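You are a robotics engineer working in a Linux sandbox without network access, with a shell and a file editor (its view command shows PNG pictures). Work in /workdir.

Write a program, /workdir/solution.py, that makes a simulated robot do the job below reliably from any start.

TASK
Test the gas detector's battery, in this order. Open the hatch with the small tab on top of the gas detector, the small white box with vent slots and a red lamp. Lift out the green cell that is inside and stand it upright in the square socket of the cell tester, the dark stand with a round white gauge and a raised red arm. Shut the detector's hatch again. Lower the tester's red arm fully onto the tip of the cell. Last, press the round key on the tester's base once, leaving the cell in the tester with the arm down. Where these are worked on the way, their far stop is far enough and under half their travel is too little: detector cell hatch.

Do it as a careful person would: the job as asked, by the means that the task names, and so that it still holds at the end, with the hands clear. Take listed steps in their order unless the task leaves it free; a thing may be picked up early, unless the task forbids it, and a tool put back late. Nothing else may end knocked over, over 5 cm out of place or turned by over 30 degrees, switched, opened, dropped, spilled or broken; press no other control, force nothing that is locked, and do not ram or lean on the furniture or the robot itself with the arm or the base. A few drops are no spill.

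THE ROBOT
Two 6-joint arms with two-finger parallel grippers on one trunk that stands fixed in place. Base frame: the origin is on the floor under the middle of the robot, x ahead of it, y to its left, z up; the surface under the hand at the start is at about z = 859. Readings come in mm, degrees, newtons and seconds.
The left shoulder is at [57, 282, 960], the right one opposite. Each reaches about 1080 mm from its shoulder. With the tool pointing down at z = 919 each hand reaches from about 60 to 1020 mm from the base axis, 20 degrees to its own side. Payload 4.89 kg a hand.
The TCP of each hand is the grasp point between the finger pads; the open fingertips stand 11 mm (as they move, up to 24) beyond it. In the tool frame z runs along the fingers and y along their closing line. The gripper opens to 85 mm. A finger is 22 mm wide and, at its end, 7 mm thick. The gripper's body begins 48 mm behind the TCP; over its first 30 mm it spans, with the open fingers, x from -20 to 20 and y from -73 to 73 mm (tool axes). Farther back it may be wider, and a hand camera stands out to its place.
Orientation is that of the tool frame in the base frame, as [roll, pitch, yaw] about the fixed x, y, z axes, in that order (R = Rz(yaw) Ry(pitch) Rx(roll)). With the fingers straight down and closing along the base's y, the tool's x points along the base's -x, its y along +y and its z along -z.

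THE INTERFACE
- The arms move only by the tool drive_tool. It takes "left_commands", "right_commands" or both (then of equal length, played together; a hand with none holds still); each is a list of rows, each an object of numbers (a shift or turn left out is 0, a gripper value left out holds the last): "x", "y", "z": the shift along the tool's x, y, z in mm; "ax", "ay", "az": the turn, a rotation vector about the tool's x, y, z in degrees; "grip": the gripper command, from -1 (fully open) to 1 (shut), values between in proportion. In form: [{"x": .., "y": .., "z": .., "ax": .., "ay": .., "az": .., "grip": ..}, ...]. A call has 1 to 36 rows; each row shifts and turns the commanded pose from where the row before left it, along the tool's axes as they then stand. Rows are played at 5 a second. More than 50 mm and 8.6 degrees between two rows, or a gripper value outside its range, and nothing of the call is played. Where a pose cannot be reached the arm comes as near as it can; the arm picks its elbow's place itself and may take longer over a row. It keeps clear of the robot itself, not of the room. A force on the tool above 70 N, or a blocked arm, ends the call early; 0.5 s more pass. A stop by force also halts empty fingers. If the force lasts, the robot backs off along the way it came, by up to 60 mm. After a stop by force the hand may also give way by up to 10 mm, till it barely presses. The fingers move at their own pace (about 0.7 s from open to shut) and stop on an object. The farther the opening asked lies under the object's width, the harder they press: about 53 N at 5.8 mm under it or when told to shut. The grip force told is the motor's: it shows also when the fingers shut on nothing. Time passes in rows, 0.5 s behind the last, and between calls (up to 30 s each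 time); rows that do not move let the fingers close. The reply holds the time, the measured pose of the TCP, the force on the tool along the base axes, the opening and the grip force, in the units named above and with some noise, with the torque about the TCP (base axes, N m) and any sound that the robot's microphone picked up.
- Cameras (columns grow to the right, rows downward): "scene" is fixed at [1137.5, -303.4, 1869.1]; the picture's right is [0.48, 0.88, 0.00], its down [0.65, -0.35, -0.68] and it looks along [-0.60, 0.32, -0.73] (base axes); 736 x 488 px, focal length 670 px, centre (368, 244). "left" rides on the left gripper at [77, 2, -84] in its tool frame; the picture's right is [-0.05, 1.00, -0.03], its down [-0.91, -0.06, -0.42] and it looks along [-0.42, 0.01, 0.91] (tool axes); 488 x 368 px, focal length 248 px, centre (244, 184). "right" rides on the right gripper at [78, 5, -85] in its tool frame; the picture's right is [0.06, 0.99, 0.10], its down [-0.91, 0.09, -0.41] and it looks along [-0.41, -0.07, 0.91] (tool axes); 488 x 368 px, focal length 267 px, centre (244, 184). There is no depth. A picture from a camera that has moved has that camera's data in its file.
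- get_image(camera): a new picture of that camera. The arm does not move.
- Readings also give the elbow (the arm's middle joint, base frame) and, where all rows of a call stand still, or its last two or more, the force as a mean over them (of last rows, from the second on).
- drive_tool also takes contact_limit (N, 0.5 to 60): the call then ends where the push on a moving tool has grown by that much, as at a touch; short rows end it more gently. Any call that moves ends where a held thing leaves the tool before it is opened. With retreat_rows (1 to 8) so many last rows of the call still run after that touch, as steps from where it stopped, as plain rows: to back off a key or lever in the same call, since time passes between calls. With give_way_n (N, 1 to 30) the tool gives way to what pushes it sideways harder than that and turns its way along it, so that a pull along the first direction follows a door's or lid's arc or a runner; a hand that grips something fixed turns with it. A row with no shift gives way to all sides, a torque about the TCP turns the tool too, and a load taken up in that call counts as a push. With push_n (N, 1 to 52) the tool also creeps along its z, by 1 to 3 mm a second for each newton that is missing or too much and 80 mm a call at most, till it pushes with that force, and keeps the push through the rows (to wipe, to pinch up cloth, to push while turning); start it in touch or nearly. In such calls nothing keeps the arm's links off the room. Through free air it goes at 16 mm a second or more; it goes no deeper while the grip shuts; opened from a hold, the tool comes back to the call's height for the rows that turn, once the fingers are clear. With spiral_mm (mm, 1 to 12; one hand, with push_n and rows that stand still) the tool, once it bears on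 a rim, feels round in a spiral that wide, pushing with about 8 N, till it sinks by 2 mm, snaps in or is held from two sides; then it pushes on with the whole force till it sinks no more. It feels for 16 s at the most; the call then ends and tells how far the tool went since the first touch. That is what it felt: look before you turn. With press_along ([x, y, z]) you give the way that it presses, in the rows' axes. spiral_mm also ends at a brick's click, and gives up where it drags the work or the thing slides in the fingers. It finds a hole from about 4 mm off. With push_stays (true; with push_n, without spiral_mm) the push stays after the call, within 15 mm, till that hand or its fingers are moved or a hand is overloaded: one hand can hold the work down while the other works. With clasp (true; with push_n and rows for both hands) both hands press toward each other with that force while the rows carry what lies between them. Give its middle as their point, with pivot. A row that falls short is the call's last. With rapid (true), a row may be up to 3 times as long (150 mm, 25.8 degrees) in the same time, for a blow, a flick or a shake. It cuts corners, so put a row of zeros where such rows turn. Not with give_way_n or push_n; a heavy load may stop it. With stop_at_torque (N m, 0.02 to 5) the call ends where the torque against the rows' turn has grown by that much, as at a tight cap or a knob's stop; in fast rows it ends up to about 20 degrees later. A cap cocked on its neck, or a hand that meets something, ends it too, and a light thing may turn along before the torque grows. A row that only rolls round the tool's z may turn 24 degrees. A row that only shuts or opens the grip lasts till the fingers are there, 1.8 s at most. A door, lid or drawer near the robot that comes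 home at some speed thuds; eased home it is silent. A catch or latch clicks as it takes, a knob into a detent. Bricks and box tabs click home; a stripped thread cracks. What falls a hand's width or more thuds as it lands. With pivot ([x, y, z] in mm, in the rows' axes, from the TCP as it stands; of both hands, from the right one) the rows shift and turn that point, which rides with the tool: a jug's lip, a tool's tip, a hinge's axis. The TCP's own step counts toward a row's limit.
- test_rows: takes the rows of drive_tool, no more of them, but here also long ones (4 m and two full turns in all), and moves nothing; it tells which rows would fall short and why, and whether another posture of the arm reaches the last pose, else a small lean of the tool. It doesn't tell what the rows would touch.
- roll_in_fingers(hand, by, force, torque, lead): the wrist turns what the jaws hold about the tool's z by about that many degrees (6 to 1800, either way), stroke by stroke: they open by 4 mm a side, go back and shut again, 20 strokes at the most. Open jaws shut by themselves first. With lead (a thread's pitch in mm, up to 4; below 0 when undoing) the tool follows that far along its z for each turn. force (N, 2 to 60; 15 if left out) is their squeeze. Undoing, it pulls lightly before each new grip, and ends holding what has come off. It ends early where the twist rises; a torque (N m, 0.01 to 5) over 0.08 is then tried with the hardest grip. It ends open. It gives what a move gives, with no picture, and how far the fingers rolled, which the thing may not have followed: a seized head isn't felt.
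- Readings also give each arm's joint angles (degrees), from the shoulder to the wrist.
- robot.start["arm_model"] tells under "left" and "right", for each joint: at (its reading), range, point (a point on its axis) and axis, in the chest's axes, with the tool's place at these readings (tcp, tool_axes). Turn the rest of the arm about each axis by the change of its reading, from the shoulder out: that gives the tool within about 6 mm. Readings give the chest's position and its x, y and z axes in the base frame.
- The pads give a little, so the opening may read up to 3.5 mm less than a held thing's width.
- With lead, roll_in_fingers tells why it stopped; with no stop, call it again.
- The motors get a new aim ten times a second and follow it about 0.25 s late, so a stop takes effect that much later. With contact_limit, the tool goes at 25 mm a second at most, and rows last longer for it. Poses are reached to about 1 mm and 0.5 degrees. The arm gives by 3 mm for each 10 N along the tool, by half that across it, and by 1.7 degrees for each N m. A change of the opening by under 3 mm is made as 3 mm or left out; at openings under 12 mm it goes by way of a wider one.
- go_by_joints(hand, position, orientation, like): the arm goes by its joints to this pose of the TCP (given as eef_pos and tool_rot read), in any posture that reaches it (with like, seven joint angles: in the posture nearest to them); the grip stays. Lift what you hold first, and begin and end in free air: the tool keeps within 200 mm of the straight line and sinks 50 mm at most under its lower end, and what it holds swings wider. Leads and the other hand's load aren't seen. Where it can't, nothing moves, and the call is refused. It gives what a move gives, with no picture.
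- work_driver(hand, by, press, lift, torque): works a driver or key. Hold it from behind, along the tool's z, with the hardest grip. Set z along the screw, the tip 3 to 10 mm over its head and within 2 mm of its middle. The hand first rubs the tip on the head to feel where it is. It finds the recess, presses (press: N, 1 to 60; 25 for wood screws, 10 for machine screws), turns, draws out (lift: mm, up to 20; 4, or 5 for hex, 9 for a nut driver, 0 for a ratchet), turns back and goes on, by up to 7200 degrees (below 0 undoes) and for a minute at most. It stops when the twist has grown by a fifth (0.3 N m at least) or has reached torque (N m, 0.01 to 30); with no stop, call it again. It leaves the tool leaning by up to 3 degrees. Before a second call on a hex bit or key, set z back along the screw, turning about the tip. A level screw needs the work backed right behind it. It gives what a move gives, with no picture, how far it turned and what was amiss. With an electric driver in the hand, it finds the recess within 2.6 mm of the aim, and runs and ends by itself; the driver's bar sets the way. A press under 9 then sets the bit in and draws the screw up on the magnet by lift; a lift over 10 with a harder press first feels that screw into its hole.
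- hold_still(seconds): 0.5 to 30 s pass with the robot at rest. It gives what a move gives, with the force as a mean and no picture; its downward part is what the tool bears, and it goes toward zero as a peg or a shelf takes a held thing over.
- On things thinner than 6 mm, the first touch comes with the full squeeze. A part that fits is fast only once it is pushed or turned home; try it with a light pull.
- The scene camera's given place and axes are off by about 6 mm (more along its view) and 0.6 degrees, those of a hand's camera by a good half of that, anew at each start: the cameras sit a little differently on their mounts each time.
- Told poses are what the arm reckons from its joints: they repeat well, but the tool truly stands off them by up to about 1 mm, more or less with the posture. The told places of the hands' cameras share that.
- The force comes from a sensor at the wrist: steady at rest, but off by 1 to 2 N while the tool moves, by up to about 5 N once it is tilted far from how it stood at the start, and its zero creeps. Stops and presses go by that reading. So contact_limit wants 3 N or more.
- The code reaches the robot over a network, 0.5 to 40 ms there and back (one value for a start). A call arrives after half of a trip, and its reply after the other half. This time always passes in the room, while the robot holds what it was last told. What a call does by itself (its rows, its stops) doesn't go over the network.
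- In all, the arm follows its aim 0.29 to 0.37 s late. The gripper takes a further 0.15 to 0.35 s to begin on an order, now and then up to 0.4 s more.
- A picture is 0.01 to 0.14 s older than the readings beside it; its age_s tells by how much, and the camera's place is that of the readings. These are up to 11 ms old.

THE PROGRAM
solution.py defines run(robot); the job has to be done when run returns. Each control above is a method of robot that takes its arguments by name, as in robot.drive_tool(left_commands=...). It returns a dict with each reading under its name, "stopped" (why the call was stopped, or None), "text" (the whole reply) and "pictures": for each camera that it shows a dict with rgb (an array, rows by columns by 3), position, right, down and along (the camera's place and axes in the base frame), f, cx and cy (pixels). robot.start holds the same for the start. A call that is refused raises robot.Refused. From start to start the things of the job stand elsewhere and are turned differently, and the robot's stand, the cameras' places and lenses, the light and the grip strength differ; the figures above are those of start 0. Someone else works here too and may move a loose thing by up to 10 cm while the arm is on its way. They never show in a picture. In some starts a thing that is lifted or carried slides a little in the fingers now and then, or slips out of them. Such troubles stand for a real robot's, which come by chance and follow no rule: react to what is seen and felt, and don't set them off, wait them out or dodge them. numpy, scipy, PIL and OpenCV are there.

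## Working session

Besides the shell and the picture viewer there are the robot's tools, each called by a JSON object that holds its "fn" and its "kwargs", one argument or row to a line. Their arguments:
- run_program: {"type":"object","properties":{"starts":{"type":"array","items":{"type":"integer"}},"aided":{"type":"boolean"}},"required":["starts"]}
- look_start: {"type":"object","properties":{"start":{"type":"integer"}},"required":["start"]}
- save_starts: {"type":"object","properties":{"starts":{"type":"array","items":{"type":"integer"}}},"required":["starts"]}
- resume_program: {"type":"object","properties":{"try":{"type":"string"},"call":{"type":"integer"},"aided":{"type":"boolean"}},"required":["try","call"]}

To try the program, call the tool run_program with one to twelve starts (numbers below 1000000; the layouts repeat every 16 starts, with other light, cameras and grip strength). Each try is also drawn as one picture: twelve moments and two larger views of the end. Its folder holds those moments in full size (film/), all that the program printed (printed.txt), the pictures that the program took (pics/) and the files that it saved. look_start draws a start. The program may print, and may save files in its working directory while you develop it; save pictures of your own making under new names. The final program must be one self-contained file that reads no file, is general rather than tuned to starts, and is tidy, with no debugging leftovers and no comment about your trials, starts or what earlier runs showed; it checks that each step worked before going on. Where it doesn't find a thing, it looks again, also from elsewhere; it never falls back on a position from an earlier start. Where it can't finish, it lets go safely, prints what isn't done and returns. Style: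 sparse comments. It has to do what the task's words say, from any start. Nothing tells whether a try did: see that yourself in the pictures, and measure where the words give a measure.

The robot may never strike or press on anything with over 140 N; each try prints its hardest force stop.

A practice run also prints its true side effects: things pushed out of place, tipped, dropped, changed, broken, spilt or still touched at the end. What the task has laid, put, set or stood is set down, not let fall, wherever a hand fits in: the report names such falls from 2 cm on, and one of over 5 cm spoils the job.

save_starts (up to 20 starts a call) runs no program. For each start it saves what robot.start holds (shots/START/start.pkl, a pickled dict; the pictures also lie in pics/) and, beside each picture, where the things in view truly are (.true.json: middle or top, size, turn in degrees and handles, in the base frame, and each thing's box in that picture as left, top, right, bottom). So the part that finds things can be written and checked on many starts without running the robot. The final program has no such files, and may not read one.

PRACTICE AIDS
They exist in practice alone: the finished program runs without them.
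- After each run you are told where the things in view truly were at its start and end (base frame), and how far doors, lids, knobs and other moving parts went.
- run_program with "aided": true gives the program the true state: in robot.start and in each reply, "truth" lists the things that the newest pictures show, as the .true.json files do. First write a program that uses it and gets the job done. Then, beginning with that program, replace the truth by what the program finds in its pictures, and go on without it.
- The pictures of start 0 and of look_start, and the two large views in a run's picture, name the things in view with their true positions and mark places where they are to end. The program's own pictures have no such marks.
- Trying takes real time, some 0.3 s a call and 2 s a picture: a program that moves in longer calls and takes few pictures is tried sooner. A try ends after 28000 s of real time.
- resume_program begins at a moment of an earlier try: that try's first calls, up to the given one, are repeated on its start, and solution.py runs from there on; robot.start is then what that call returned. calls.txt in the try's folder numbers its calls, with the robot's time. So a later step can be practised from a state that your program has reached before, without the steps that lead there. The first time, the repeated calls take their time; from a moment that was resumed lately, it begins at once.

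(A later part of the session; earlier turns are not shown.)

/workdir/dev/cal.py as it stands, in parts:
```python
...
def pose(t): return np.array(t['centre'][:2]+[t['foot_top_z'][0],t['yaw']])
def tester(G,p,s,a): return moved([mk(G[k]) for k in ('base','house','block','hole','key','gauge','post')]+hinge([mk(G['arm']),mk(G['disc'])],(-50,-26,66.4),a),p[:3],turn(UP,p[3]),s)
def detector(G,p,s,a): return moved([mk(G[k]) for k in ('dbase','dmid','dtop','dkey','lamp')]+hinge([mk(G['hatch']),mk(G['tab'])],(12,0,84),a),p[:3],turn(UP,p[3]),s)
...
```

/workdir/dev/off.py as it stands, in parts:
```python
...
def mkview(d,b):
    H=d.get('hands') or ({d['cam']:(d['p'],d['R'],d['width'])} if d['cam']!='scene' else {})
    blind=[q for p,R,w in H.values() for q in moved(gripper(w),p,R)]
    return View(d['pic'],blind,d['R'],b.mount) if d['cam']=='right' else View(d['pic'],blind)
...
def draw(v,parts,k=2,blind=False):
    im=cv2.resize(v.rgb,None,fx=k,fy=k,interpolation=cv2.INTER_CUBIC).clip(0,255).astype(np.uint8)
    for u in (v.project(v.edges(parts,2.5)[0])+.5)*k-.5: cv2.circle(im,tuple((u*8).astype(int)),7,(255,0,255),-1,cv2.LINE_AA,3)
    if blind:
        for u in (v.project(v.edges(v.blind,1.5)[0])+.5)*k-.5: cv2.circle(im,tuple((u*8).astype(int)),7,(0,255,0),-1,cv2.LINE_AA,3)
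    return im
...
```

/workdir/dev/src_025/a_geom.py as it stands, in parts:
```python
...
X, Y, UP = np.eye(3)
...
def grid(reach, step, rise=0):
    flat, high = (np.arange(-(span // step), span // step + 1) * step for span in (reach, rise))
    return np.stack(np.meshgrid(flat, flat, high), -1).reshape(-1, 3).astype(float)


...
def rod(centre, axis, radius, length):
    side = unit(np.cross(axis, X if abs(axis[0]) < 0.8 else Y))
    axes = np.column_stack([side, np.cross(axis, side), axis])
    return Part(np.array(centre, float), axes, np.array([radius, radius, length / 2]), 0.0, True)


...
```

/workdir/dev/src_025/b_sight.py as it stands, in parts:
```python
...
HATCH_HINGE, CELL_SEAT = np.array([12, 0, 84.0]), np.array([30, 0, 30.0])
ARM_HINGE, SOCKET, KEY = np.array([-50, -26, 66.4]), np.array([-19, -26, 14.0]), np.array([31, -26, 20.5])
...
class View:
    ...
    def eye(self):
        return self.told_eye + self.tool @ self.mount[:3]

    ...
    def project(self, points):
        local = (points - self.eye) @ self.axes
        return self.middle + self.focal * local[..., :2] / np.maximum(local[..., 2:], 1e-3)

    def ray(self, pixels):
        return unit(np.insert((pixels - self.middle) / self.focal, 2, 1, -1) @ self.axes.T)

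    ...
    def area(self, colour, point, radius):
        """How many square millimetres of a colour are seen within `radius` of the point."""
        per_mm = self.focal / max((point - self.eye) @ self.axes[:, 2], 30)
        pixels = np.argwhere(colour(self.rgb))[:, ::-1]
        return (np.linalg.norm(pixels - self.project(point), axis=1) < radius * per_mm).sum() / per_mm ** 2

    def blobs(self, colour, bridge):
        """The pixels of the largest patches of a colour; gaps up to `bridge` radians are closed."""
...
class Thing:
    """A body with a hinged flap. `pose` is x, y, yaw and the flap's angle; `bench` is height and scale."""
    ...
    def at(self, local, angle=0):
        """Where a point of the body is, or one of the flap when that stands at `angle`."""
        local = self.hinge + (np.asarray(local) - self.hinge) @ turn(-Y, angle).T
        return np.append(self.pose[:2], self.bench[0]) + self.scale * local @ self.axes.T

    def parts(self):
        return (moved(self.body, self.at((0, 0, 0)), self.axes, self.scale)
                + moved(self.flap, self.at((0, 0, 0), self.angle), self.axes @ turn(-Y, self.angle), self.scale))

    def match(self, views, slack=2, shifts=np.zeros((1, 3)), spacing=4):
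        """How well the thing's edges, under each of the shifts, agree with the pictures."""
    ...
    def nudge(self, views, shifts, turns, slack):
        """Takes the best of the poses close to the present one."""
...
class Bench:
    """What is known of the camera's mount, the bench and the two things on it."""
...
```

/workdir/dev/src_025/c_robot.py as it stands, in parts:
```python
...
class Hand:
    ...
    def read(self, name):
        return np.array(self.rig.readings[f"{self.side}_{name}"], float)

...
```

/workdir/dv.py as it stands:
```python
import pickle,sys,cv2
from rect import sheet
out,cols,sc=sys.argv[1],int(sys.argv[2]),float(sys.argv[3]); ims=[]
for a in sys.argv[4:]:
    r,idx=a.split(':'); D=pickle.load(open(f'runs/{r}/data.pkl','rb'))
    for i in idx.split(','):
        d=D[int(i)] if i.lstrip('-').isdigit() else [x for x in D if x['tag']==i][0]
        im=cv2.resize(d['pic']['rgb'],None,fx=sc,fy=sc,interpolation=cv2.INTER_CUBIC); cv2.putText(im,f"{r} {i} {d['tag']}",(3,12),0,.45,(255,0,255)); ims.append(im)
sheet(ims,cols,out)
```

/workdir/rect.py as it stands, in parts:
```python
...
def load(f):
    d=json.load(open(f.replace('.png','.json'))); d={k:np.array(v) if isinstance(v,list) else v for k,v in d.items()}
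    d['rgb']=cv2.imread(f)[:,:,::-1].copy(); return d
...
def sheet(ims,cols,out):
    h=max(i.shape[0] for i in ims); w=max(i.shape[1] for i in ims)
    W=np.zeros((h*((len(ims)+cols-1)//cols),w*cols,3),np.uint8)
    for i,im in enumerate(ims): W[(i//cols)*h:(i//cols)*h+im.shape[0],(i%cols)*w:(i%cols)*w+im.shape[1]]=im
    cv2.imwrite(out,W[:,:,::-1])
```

{"fn": "run_program", "kwargs": {
  "starts": [200,201,202,203,204],
  "aided": true
}}

```text
start 200: the program ran to its end; ended at 175 s after 131 calls; force stops 0; side effects: none; picture: runs/026_start200/film.png
truly, at the start (base frame, mm): detector cell hatch middle [394.0, 16.0, 829.0], turned to -0.0 degrees (shut 0.0, open 130.0); tester bay top [425.0, -124.0, 772.0], turned -97.0 degrees; tester contact arm middle [430.0, -86.0, 844.0], turned to 112.4 degrees (shut 0.0, open 120.0); cell test key middle [419.0, -171.0, 775.0], slid to -0.0 (shut 0.0, open 3.0); door key card middle [586.0, -457.0, 758.0], turned -85.0 degrees; door key card middle [525.0, -459.0, 758.0], turned -89.0 degrees; ink pad middle [587.0, 105.0, 763.0], turned -84.0 degrees; door key card middle [650.0, -455.0, 758.0], turned -87.0 degrees; wrapped lavender soap middle [590.0, -555.0, 766.0], turned -85.0 degrees; wrapped lavender soap middle [531.0, -557.0, 766.0], turned 94.0 degrees; card write key middle [777.0, -454.0, 794.0], slid to -0.0 (shut 0.0, open 3.0); detector test key middle [398.0, 73.0, 841.0], slid to -0.0 (shut 0.0, open 3.0); guest shower gel bottle middle [583.0, -615.0, 794.0], turned -85.0 degrees; guest shower gel bottle middle [534.0, -616.0, 794.0], turned -88.0 degrees; cleaned stamp middle [505.0, 18.0, 790.0], turned -91.0 degrees; dental kit box middle [650.0, -609.0,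 767.0], turned -88.0 degrees
truly, at the end (base frame, mm): detector cell hatch middle [395.0, 49.0, 862.0], turned to 129.4 degrees (shut 0.0, open 130.0); rechargeable cell middle [332.0, -160.0, 765.0], turned 34.0 degrees; tester bay top [424.0, -123.0, 771.0], turned -97.0 degrees; tester contact arm middle [429.0, -84.0, 842.0], turned to 115.1 degrees (shut 0.0, open 120.0); cell test key middle [418.0, -170.0, 775.0], slid to -0.0 (shut 0.0, open 3.0); cell tester middle [445.0, -144.0, 803.0], turned -97.0 degrees; gas detector middle [395.0, 51.0, 798.0], turned -94.0 degrees; changeover card middle [531.0, -81.0, 758.0], turned -84.0 degrees; cleaned stamp middle [505.0, 18.0, 790.0], turned -91.0 degrees; shampoo drawer middle [437.0, -72.0, 622.0], slid to 0.0 (shut 0.0, open 356.0); cotton guest napkin middle [685.0, 678.0, 809.0], its own corners [[823.0, 519.0, 809.0], [804.0, 839.0, 811.0], [556.0, 832.0, 810.0], [575.0, 511.0, 810.0]], 100% lying open; ink pad middle [587.0, 105.0, 763.0], turned -84.0 degrees; door key card middle [586.0, -457.0, 758.0], turned -85.0 degrees
truly, parts that move: detector cell hatch turns from 0 (shut) to 130 (open) degrees: -0 at the start, -0 to 129.4 on the way, 129.4 at the end; tester contact arm turns from 0 (shut) to 120 (open) degrees: 112.4 at the start, 112.4 to 115.1 on the way, 115.1 at the end; cell test key slides from 0 (shut) to 3 (open) mm: -0 at the start, -0 to -0 on the way, -0 at the end; card write key slides from 0 (shut) to 3 (open) mm: -0 at the start, -0 to -0 on the way, -0 at the end; detector test key slides from 0 (shut) to 3 (open) mm: -0 at the start, -0 to -0 on the way, -0 at the end; shampoo drawer slides from 0 (shut) to 356 (open) mm: 0 at the start, 0 to 0 on the way, 0 at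 the end; charger contact bar turns from 0 (shut) to 110 (open) degrees: -0 at the start, -0 to -0 on the way, -0 at the end; soaps drawer slides from 0 (shut) to 356 (open) mm: 0 at the start, 0 to 0 on the way, 0 at the end
drop at 0.75
None click
{'name': 'rechargeable cell', 'centre': [332.0, -160.0, 765.0], 'size': [13.0, 13.0, 48.0], 'yaw': 34.0, 'tilt': 90, 'foot_top_z': [756.0, 773.0]}
None
None
None
local det [214.4 -50.4   7.6] tes [  29.7 -111.7    7.6]
Stopped, as end. Not done: standing the cell in the tester, shutting the hatch, lowering the red arm, pressing the key.

start 201: the program ran to its end; ended at 169 s after 130 calls; force stops 0; side effects: none; picture: runs/026_start201/film.png
truly, at the start (base frame, mm): detector cell hatch middle [483.0, 42.0, 846.0], turned to -0.0 degrees (shut 0.0, open 130.0); tester bay top [494.0, -107.0, 789.0], turned -102.0 degrees; tester contact arm middle [502.0, -68.0, 859.0], turned to 120.0 degrees (shut 0.0, open 120.0); cell test key middle [484.0, -153.0, 793.0], slid to -0.0 (shut 0.0, open 3.0); detector test key middle [476.0, 99.0, 858.0], slid to -0.0 (shut 0.0, open 3.0); cell tester middle [513.0, -130.0, 821.0], turned -102.0 degrees; door key card middle [578.0, -435.0, 777.0], turned -93.0 degrees; gas detector middle [478.0, 78.0, 816.0], turned -82.0 degrees; door key card middle [638.0, -437.0, 777.0], turned -89.0 degrees; door key card middle [705.0, -440.0, 777.0], turned -91.0 degrees; wrapped lavender soap middle [576.0, -531.0, 784.0], turned -91.0 degrees; cleaned stamp middle [592.0, 32.0, 808.0], turned -96.0 degrees; changeover card middle [611.0, -66.0, 777.0], turned -88.0 degrees; wrapped lavender soap middle [635.0, -533.0, 784.0], turned -89.0 degrees;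 ink pad middle [682.0, 110.0, 782.0], turned -89.0 degrees; guest shower gel bottle middle [573.0, -589.0, 816.0], turned -92.0 degrees
truly, at the end (base frame, mm): detector cell hatch middle [478.0, 75.0, 880.0], turned to 130.0 degrees (shut 0.0, open 130.0); rechargeable cell middle [325.0, -39.0, 783.0], turned -81.0 degrees; tester bay top [494.0, -107.0, 789.0], turned -102.0 degrees; tester contact arm middle [502.0, -68.0, 859.0], turned to 120.0 degrees (shut 0.0, open 120.0); cell test key middle [484.0, -153.0, 793.0], slid to -0.0 (shut 0.0, open 3.0); detector test key middle [475.0, 97.0, 858.0], slid to -0.0 (shut 0.0, open 3.0); gas detector middle [477.0, 76.0, 816.0], turned -82.0 degrees; cell tester middle [513.0, -130.0, 821.0], turned -102.0 degrees; cleaned stamp middle [592.0, 32.0, 808.0], turned -96.0 degrees; changeover card middle [611.0, -66.0, 777.0], turned -88.0 degrees; ink pad middle [682.0, 110.0, 782.0], turned -89.0 degrees
truly, parts that move: detector cell hatch turns from 0 (shut) to 130 (open) degrees: -0 at the start, -0 to 130 on the way, 130 at the end; tester contact arm turns from 0 (shut) to 120 (open) degrees: 120 at the start, 120 to 120 on the way, 120 at the end; cell test key slides from 0 (shut) to 3 (open) mm: -0 at the start, -0 to -0 on the way, -0 at the end; detector test key slides from 0 (shut) to 3 (open) mm: -0 at the start, -0 to -0 on the way, -0 at the end; charger contact bar turns from 0 (shut) to 110 (open) degrees: -0 at the start, -0 to -0 on the way, -0 at the end; card write key slides from 0 (shut) to 3 (open) mm: -0 at the start, -0 to -0 on the way, -0 at the end; shampoo drawer slides from 0 (shut) to 365 (open) mm: 0 at the start, 0 to 0 on the way, 0 at the end; soaps drawer slides from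 0 (shut) to 365 (open) mm: 0 at the start, 0 to 0 on the way, 0 at the end
drop at 0.5
None thud
{'name': 'rechargeable cell', 'centre': [325.0, -39.0, 783.0], 'size': [13.0, 13.0, 47.0], 'yaw': -81.0, 'tilt': 90, 'foot_top_z': [774.0, 792.0]}
None
None
None
local det [  94.4 -166.1    7.2] tes [ -48.1 -202.6    7.2]
Stopped, as end. Not done: standing the cell in the tester, shutting the hatch, lowering the red arm, pressing the key.

start 202: the program crashed; ended at 150 s after 111 calls; force stops 0; side effects: cell1 on the floor; detector is still touched; picture: runs/026_start202/film.png
truly, at the start (base frame, mm): detector cell hatch middle [445.0, 78.0, 861.0], turned to -0.0 degrees (shut 0.0, open 130.0); tester bay top [489.0, -79.0, 804.0], turned -74.0 degrees; tester contact arm middle [478.0, -40.0, 874.0], turned to 120.0 degrees (shut 0.0, open 120.0); cell test key middle [502.0, -124.0, 807.0], slid to -0.0 (shut 0.0, open 3.0); ink pad middle [656.0, 164.0, 796.0], turned -81.0 degrees; detector test key middle [458.0, 134.0, 873.0], slid to -0.0 (shut 0.0, open 3.0); cell tester middle [517.0, -90.0, 835.0], turned -74.0 degrees; cleaned stamp middle [574.0, 73.0, 822.0], turned -88.0 degrees; gas detector middle [453.0, 114.0, 830.0], turned -103.0 degrees; changeover card middle [606.0, -23.0, 791.0], turned -80.0 degrees; door key card middle [623.0, -396.0, 791.0], turned -85.0 degrees; door key card middle [684.0, -390.0, 791.0], turned -82.0 degrees
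truly, at the end (base frame, mm): detector cell hatch middle [452.0, 111.0, 895.0], turned to 130.0 degrees (shut 0.0, open 130.0); tester bay top [489.0, -79.0, 804.0], turned -74.0 degrees; tester contact arm middle [478.0, -39.0, 874.0], turned to 120.0 degrees (shut 0.0, open 120.0); cell test key middle [502.0, -124.0, 807.0], slid to -0.0 (shut 0.0, open 3.0); gas detector middle [452.0, 113.0, 830.0], turned -103.0 degrees; detector test key middle [457.0, 133.0, 873.0], slid to -0.0 (shut 0.0, open 3.0); cleaned stamp middle [574.0, 73.0, 822.0], turned -88.0 degrees; ink pad middle [656.0, 164.0, 796.0], turned -81.0 degrees; changeover card middle [606.0, -23.0, 791.0], turned -80.0 degrees; cell tester middle [517.0, -90.0, 835.0], turned -74.0 degrees
truly, parts that move: detector cell hatch turns from 0 (shut) to 130 (open) degrees: -0 at the start, -0 to 130 on the way, 130 at the end; tester contact arm turns from 0 (shut) to 120 (open) degrees: 120 at the start, 120 to 120 on the way, 120 at the end; cell test key slides from 0 (shut) to 3 (open) mm: -0 at the start, -0 to -0 on the way, -0 at the end; detector test key slides from 0 (shut) to 3 (open) mm: -0 at the start, -0 to -0 on the way, -0 at the end; charger contact bar turns from 0 (shut) to 110 (open) degrees: -0 at the start, -0 to -0 on the way, -0 at the end
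drop at 0.75
None click
None
None
None
None
Traceback (most recent call last):
  File "solution.py", line 1059, in run
    _run(robot)
    ~~~~^^^^^^^
  File "solution.py", line 984, in run
    step()
    ~~~~^^
  File "solution.py", line 1014, in <lambda>
    Job.move_cell = lambda self: (self.take_cell(), self.insert_cell())
                                                    ~~~~~~~~~~~~~~~~^^
  File "solution.py", line 1010, in _insert
    print("local det", (c - self.detector.at((0, 0, 0))) @ self.detector.axes, "tes", (c - self.tester.at((0, 0, 0))) @ self.tester.axes)
                        ^
UnboundLocalError: cannot access local variable 'c' where it is not associated with a value

start 203: the program ran to its end; ended at 173 s after 130 calls; force stops 0; side effects: none; picture: runs/026_start203/film.png
truly, at the start (base frame, mm): detector cell hatch middle [458.0, 98.0, 968.0], turned to -0.0 degrees (shut 0.0, open 130.0); tester bay top [469.0, -72.0, 902.0], turned -95.0 degrees; tester contact arm middle [473.0, -26.0, 983.0], turned to 120.0 degrees (shut 0.0, open 120.0); cell test key middle [464.0, -126.0, 907.0], slid to -0.0 (shut 0.0, open 3.0); detector test key middle [466.0, 163.0, 982.0], slid to -0.0 (shut 0.0, open 3.0); cell tester middle [495.0, -95.0, 939.0], turned -95.0 degrees; gas detector middle [463.0, 140.0, 933.0], turned -97.0 degrees; changeover card middle [611.0, -29.0, 888.0], turned -83.0 degrees; cleaned stamp middle [582.0, 82.0, 924.0], turned -91.0 degrees; ink pad middle [677.0, 180.0, 894.0], turned -84.0 degrees; door key card middle [605.0, -455.0, 888.0], turned -89.0 degrees; door key card middle [675.0, -453.0, 888.0], turned -85.0 degrees; door key card middle [749.0, -450.0, 888.0], turned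 -87.0 degrees
truly, at the end (base frame, mm): detector cell hatch middle [462.0, 135.0, 1006.0], turned to 130.0 degrees (shut 0.0, open 130.0); rechargeable cell middle [461.0, -130.0, 917.0], turned -7.0 degrees; tester bay top [469.0, -72.0, 902.0], turned -95.0 degrees; tester contact arm middle [473.0, -26.0, 983.0], turned to 120.0 degrees (shut 0.0, open 120.0); cell test key middle [464.0, -126.0, 907.0], slid to -0.0 (shut 0.0, open 3.0); cell tester middle [495.0, -95.0, 939.0], turned -95.0 degrees; changeover card middle [611.0, -29.0, 888.0], turned -83.0 degrees; cleaned stamp middle [582.0, 82.0, 924.0], turned -91.0 degrees; detector test key middle [465.0, 160.0, 982.0], slid to -0.0 (shut 0.0, open 3.0); gas detector middle [462.0, 136.0, 933.0], turned -97.0 degrees; ink pad middle [677.0, 180.0, 894.0], turned -84.0 degrees; door key card middle [605.0, -455.0, 888.0], turned -89.0 degrees; door key card middle [675.0, -453.0, 888.0], turned -85.0 degrees
truly, parts that move: detector cell hatch turns from 0 (shut) to 130 (open) degrees: -0 at the start, -0 to 130 on the way, 130 at the end; tester contact arm turns from 0 (shut) to 120 (open) degrees: 120 at the start, 120 to 120 on the way, 120 at the end; cell test key slides from 0 (shut) to 3 (open) mm: -0 at the start, -0 to -0 on the way, -0 at the end; detector test key slides from 0 (shut) to 3 (open) mm: -0 at the start, -0 to -0 on the way, -0 at the end; charger contact bar turns from 0 (shut) to 110 (open) degrees: -0 at the start, -0 to -0 on the way, -0 at the end
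drop at 0.75
None click
{'name': 'rechargeable cell', 'centre': [461.0, -130.0, 917.0], 'size': [15.0, 15.0, 54.0], 'yaw': -7.0, 'tilt': 90, 'foot_top_z': [908.0, 927.0]}
{'name': 'rechargeable cell', 'centre': [461.0, -130.0, 917.0], 'size': [15.0, 15.0, 54.0], 'yaw': -7.0, 'tilt': 90, 'foot_top_z': [908.0, 927.0]}
None
{'name': 'rechargeable cell', 'centre': [461.0, -130.0, 917.0], 'size': [15.0, 15.0, 54.0], 'yaw': -7.0, 'tilt': 90, 'foot_top_z': [908.0, 927.0]}
local det [264.8  31.2  30.6] tes [ 37.7 -30.5  30.6]
Stopped, as end. Not done: standing the cell in the tester, shutting the hatch, lowering the red arm, pressing the key.

start 204: the program ran to its end; ended at 169 s after 128 calls; force stops 0; side effects: none; picture: runs/026_start204/film.png
truly, at the start (base frame, mm): detector cell hatch middle [436.0, 82.0, 949.0], turned to -0.0 degrees (shut 0.0, open 130.0); tester bay top [427.0, -71.0, 890.0], turned -83.0 degrees; tester contact arm middle [422.0, -31.0, 963.0], turned to 115.4 degrees (shut 0.0, open 120.0); cell test key middle [432.0, -118.0, 894.0], slid to -0.0 (shut 0.0, open 3.0); cell tester middle [453.0, -86.0, 923.0], turned -83.0 degrees; detector test key middle [450.0, 139.0, 961.0], slid to -0.0 (shut 0.0, open 3.0); changeover card middle [565.0, -20.0, 877.0], turned -87.0 degrees; door key card middle [534.0, -411.0, 878.0], turned -93.0 degrees; door key card middle [597.0, -414.0, 878.0], turned -89.0 degrees; gas detector middle [445.0, 118.0, 917.0], turned -104.0 degrees; door key card middle [659.0, -416.0, 878.0], turned -91.0 degrees; charger contact bar middle [827.0, -171.0, 944.0], turned to -0.0 degrees (shut 0.0, open 110.0); cleaned stamp middle [546.0, 84.0, 910.0], turned -95.0 degrees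; ink pad middle [633.0, 169.0, 883.0], turned -88.0 degrees; wrapped lavender soap middle [593.0, -515.0, 901.0], turned -89.0 degrees; cell charger middle [830.0, -171.0, 896.0], turned -90.0 degrees
truly, at the end (base frame, mm): detector cell hatch middle [444.0, 114.0, 983.0], turned to 130.0 degrees (shut 0.0, open 130.0); rechargeable cell middle [305.0, -73.0, 884.0], turned 114.0 degrees; tester bay top [427.0, -70.0, 890.0], turned -84.0 degrees; tester contact arm middle [422.0, -29.0, 962.0], turned to 120.0 degrees (shut 0.0, open 120.0); cell test key middle [432.0, -118.0, 894.0], slid to -0.0 (shut 0.0, open 3.0); cell tester middle [453.0, -86.0, 923.0], turned -84.0 degrees; detector test key middle [449.0, 136.0, 961.0], slid to -0.0 (shut 0.0, open 3.0); gas detector middle [444.0, 116.0, 917.0], turned -104.0 degrees; changeover card middle [565.0, -20.0, 877.0], turned -87.0 degrees; cleaned stamp middle [546.0, 84.0, 910.0], turned -95.0 degrees; shampoo drawer middle [473.0, -5.0, 720.0], slid to 0.0 (shut 0.0, open 354.0); ink pad middle [633.0, 169.0, 883.0], turned -88.0 degrees; door key card middle [534.0, -411.0, 878.0], turned -93.0 degrees
truly, parts that move: detector cell hatch turns from 0 (shut) to 130 (open) degrees: -0 at the start, -0 to 130 on the way, 130 at the end; tester contact arm turns from 0 (shut) to 120 (open) degrees: 115.4 at the start, 115.4 to 120 on the way, 120 at the end; cell test key slides from 0 (shut) to 3 (open) mm: -0 at the start, -0 to -0 on the way, -0 at the end; detector test key slides from 0 (shut) to 3 (open) mm: -0 at the start, -0 to -0 on the way, -0 at the end; charger contact bar turns from 0 (shut) to 110 (open) degrees: -0 at the start, -0 to -0 on the way, -0 at the end; card write key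 slides from 0 (shut) to 3 (open) mm: -0 at the start, -0 to -0 on the way, -0 at the end; shampoo drawer slides from 0 (shut) to 354 (open) mm: 0 at the start, 0 to 0 on the way, 0 at the end; soaps drawer slides from 0 (shut) to 354 (open) mm: 0 at the start, 0 to 0 on the way, 0 at the end
drop at 0.75
None click
{'name': 'rechargeable cell', 'centre': [305.0, -73.0, 884.0], 'size': [14.0, 14.0, 48.0], 'yaw': 114.0, 'tilt': 90, 'foot_top_z': [876.0, 891.0]}
None
None
None
local det [215.9 -90.3   7.5] tes [ -30.1 -145.1    7.5]
Stopped, as end. Not done: standing the cell in the tester, shutting the hatch, lowering the red arm, pressing the key.
```

```bash
cd /workdir && python dv.py pics/a.png 4 0.8 026_start200:-8,-4,-3,-2 026_start201:-8,-4,-3,-2 026_start203:-8,-4,-3,-2 026_start204:-8,-4,-3,-2 && cat dev/off.py && python - <<'EOF'
import pickle,numpy as np,cv2
from rect import sheet
ims=[]
for r in (200,201,203,204):
    D=pickle.load(open(f'runs/026_start{r}/data.pkl','rb'))
    c=np.array(D[-1]['truth']['rechargeable cell']['centre'])
    for i in (-8,-4,-3,-2,-1):
        p=D[i]['pic']; l=(c-p['position'])@np.column_stack([p['right'],p['down'],p['along']]); u=l[:2]/l[2]*p['f']+[p['cx'],p['cy']]
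        ims.append(cv2.resize(cv2.getRectSubPix(p['rgb'],(80,80),tuple(map(float,u))),None,fx=3,fy=3,interpolation=cv2.INTER_CUBIC))
sheet(ims,5,'pics/b.png')
EOF
```

```text
import pickle,glob,time,sys
sys.path.insert(0,'/workdir')
exec(open('/workdir/src/a_geom.py').read()+open('/workdir/src/b_sight.py').read())
from rect import sheet
np.set_printoptions(precision=1,suppress=True,linewidth=220)
LOC=pickle.load(open('/workdir/dev/G.pkl','rb'))[1]
def mkview(d,b):
    H=d.get('hands') or ({d['cam']:(d['p'],d['R'],d['width'])} if d['cam']!='scene' else {})
    blind=[q for p,R,w in H.values() for q in moved(gripper(w),p,R)]
    return View(d['pic'],blind,d['R'],b.mount) if d['cam']=='right' else View(d['pic'],blind)
def truth(d,f=None,det=13,tes=10):
    T=d['truth']; t,g=T['cell tester'],T['gas detector']
    x=np.r_[np.zeros(6),t['foot_top_z'][0],t['size'][0]/112,t['centre'][:2],t['yaw'],T['tester contact arm']['now'],g['centre'][:2],g['yaw'],T['detector cell hatch']['now']]
    if f in LOC:
        l=LOC[f]; x[:6]=l[:6]; x[6]=l[9]; x[7]=l[8]/100
        if tes: x[8:11]=l[tes:tes+3]
        if det: x[12:15]=l[det:det+3]
    return x
def err(b,x):
    e=b.state-x; e[7]*=100; e[[10,14]]=(e[[10,14]]+180)%360-180; return e
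def draw(v,parts,k=2,blind=False):
    im=cv2.resize(v.rgb,None,fx=k,fy=k,interpolation=cv2.INTER_CUBIC).clip(0,255).astype(np.uint8)
    for u in (v.project(v.edges(parts,2.5)[0])+.5)*k-.5: cv2.circle(im,tuple((u*8).astype(int)),7,(255,0,255),-1,cv2.LINE_AA,3)
    if blind:
        for u in (v.project(v.edges(v.blind,1.5)[0])+.5)*k-.5: cv2.circle(im,tuple((u*8).astype(int)),7,(0,255,0),-1,cv2.LINE_AA,3)
    return im
FILES=sorted(glob.glob('runs/020_*/data.pkl'))
```

View /workdir/pics/a.png

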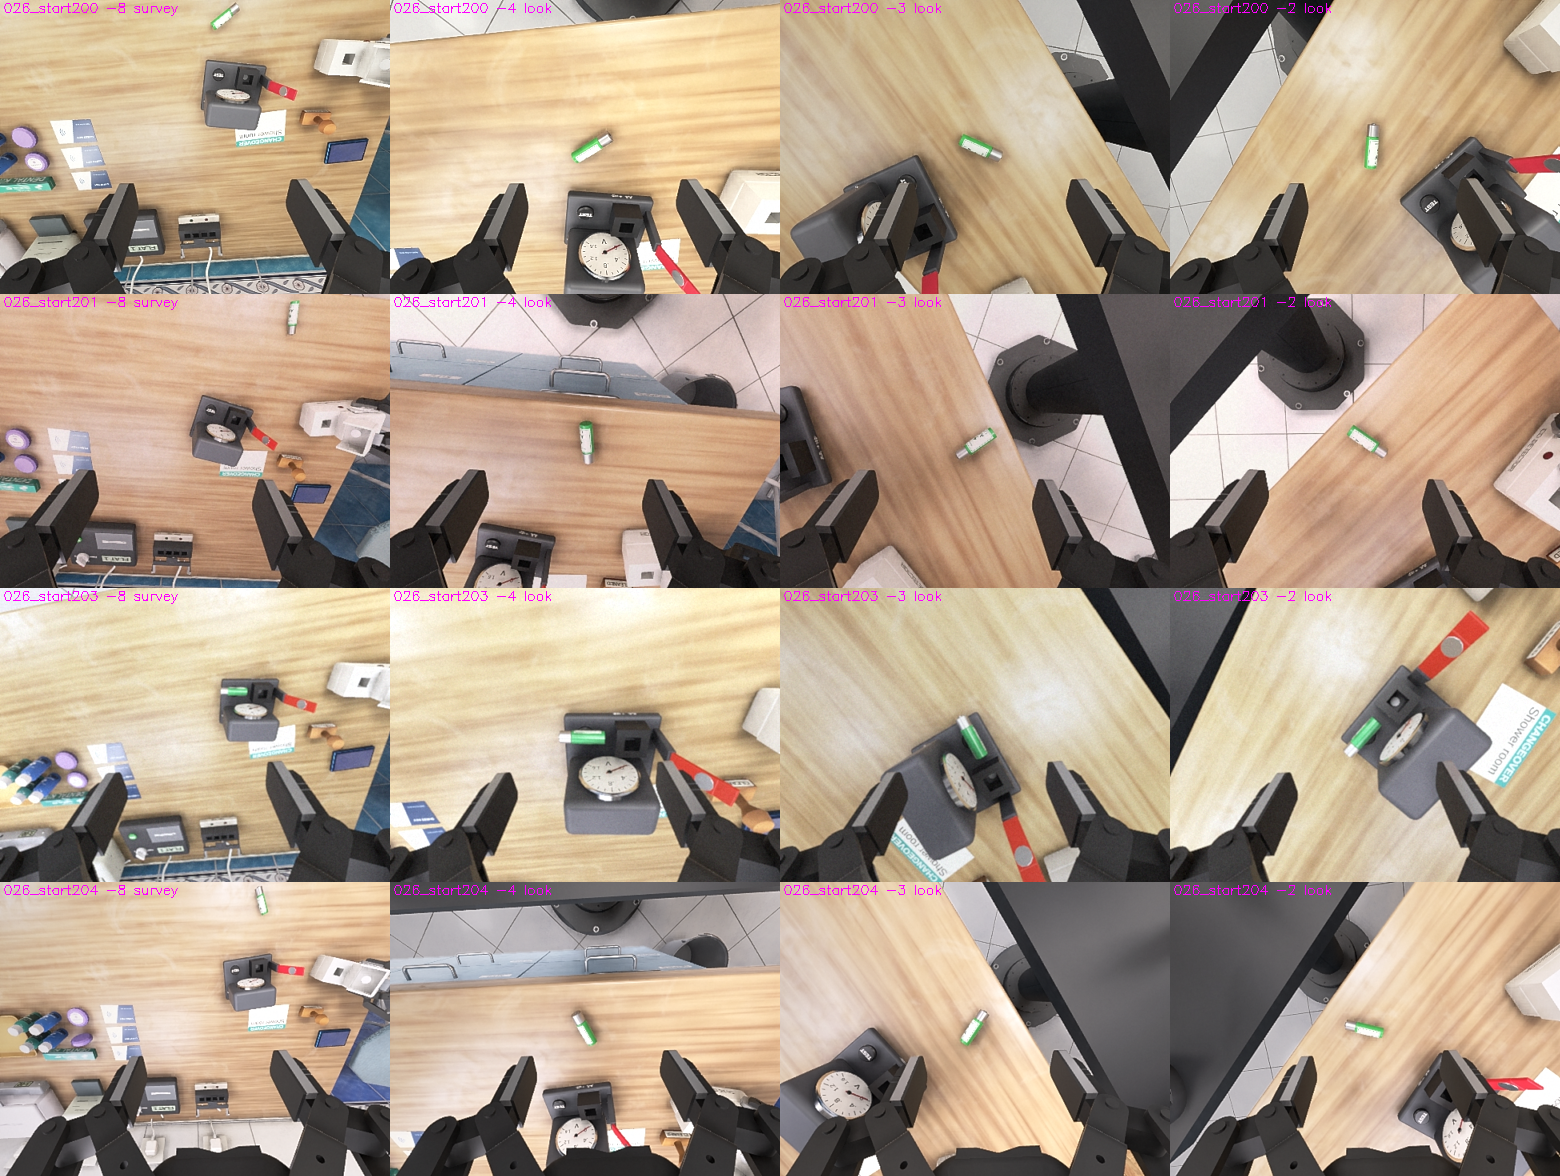

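View /workdir/pics/b.png

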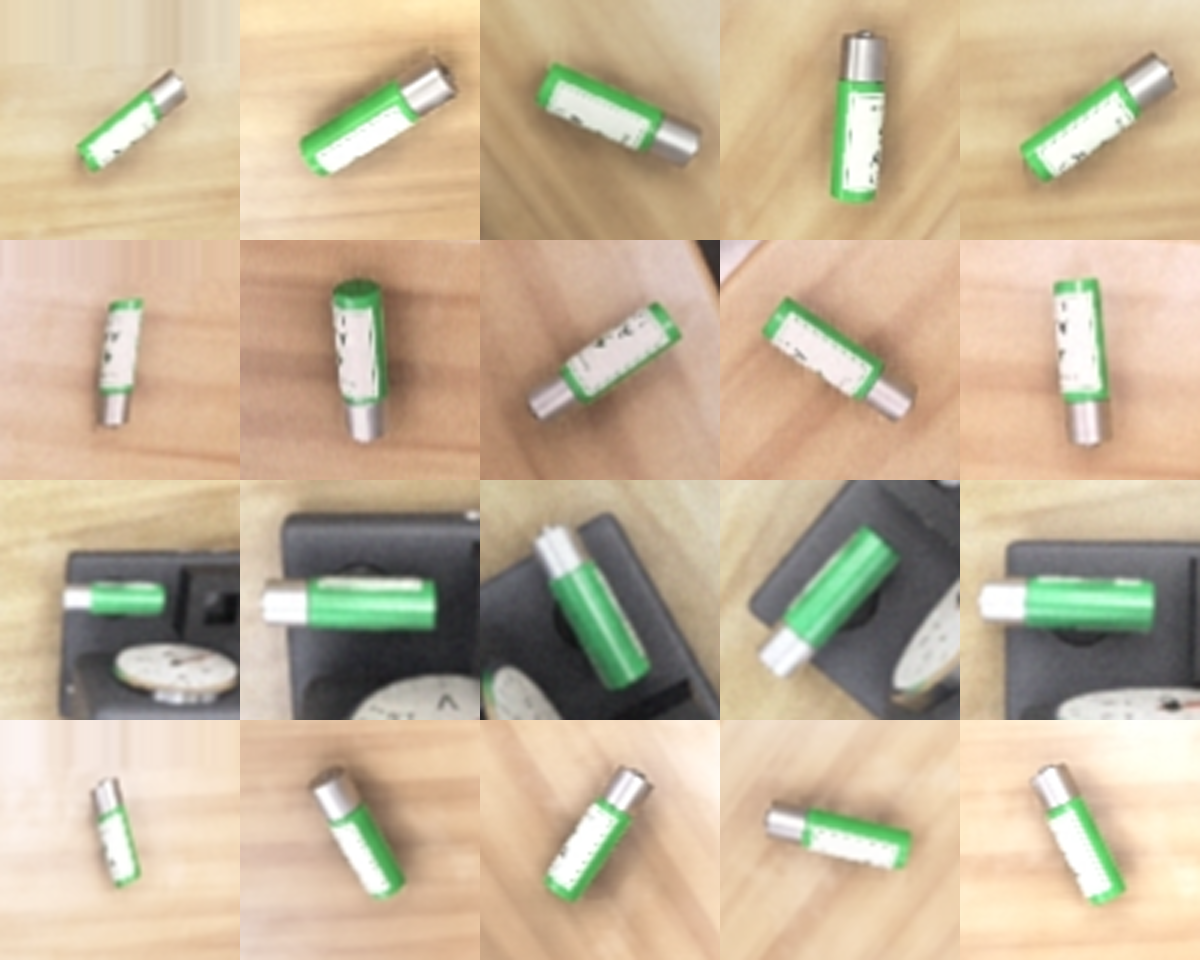

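```bash
cd /workdir && cat > dev/t6.py <<'EOF'
exec(open('/workdir/dev/off.py').read())
import re
for f in sorted(glob.glob('runs/02[345]_*/data.pkl')):
    D=pickle.load(open(f,'rb')); b=Bench()
    tags=[d['tag'] for d in D]
    try:
        i=[k for k,t in enumerate(tags) if t.startswith('move_cell/track')][0]
        j=[k for k,t in enumerate(tags) if t.startswith('open_hatch')][-2]
        m=[k for k,t in enumerate(tags) if t.startswith('shut_hatch')][0]
    except IndexError: continue
    b.state[:]=D[i+2]['state']; s=b.level[1]
    def A(k,p): return [round(mkview(D[q],b).area(is_green,p+32*s*UP,11)) for q in (k,k+1)]
    print(f[5:-9],'socket',A(i,b.tester.at(SOCKET)),'empty',A(5,b.tester.at(SOCKET)),'bay',A(j,b.detector.at(CELL_SEAT)),'empty',A(m,b.detector.at(CELL_SEAT)))
CELL = [rod((-6, 0, 7), X, 7.1, 37), rod((18.5, 0, 7), X, 6.6, 12)]
ims=[]
for r in (200,201,203,204):
    D=pickle.load(open(f'runs/026_start{r}/data.pkl','rb')); b=Bench(); b.state[:]=D[-1]['state']
    T=D[-1]['truth']['rechargeable cell']; c=np.array(T['centre'])
    for k in (-8,-7):
        v=mkview(D[k],b)
        for blob in v.blobs(is_green,0.1):
            way=v.ray((blob.min(0)+blob.max(0))/2); dist=(b.level[0]+7-v.eye[2])/way[2]
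            print('   ',k,v.eye+dist*way-c,round(np.sqrt(len(blob))*dist/v.focal))
    views=[mkview(d,b) for d in D[-4:-1]]
    t=time.time()
    cell=Thing('cell',CELL,[],np.zeros(3),None,[],b.level+(12,0),np.r_[c[:2]+(10,-8),0,0])
    cell.nudge(views,grid(24,3,12),range(0,360,10),2)
    cell.nudge(views,grid(3,1,3),range(-8,9,2),1)
    print(r,cell.at((0,0,7))-c,cell.pose[2],T['yaw'],cell.match(views)*100,[round(sum(v.area(is_green,cell.at((x,0,7)),6) for v in views)) for x in (-22,22)],time.time()-t)
    for v in views:
        u=v.project(c); im=draw(v,cell.parts(),3); ims.append(cv2.getRectSubPix(im,(240,240),tuple(map(float,u*3))))
sheet(ims,6,'pics/a.png')
EOF
python dev/t6.py
```

```text
023_start129 socket [55, 83] empty [0, 0] bay [48, 49] empty [0, 0]
023_start130 socket [58, 92] empty [0, 0] bay [42, 50] empty [0, 0]
023_start131 socket [28, 68] empty [0, 0] bay [41, 36] empty [0, 0]
023_start132 socket [13, 65] empty [0, 0] bay [27, 21] empty [0, 0]
023_start133 socket [23, 80] empty [0, 0] bay [28, 24] empty [0, 0]
023_start134 socket [57, 95] empty [0, 0] bay [49, 50] empty [0, 0]
023_start135 socket [17, 67] empty [0, 0] bay [67, 43] empty [0, 0]
023_start136 socket [33, 62] empty [0, 0] bay [26, 23] empty [0, 0]
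023_start137 socket [48, 92] empty [0, 0] bay [46, 37] empty [0, 0]
023_start140 socket [31, 81] empty [0, 0] bay [38, 36] empty [0, 0]
023_start141 socket [4, 53] empty [0, 0] bay [18, 9] empty [0, 0]
023_start143 socket [31, 74] empty [0, 0] bay [48, 39] empty [0, 0]
024_start135 socket [38, 71] empty [0, 0] bay [52, 24] empty [0, 0]
024_start143 socket [27, 72] empty [0, 0] bay [49, 37] empty [0, 0]
024_start15 socket [40, 71] empty [0, 0] bay [54, 47] empty [0, 0]
025_start200 socket [40, 78] empty [0, 0] bay [40, 30] empty [0, 0]
025_start201 socket [7, 48] empty [0, 0] bay [25, 12] empty [0, 0]
025_start202 socket [17, 64] empty [0, 0] bay [36, 26] empty [0, 0]
025_start203 socket [57, 93] empty [0, 0] bay [42, 44] empty [0, 0]
025_start204 socket [15, 62] empty [0, 0] bay [36, 31] empty [0, 0]
025_start205 socket [0, 53] empty [0, 0] bay [12, 15] empty [0, 0]
    -8 [ 325.2 -467.8   -0.6] 40
    -8 [-3.2 -5.4 -0.6] 22
    -8 [ 318.1 -388.7   -0.6] 24
200 [0. 0. 1.] 124.0 34.0 [46.1] [145, 0] 1.7242918014526367
    -8 [-26.8  -4.1  -0.2] 15
    -8 [ 548.9 -421.5   -0.2] 8
201 [-1.   0.   1.4] 10.0 -81.0 [44.6] [126, 0] 1.7057819366455078
    -8 [  8.4  13.6 -23.6] 29
    -8 [ 478.7 -342.8  -23.6] 21
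    -7 [  4.1  -4.9 -23.6] 32
    -7 [ 479.7 -367.9  -23.6] 28
203 [-2.  1.  2.] 262.0 -7.0 [45.9] [288, 0] 1.473768711090088
    -7 [ 509.  -385.8   -0.5] 22
    -7 [20.6  7.1 -0.5] 7
204 [ 0.   0.  -1.8] 202.0 114.0 [47.4] [150, 0] 1.404315710067749
```

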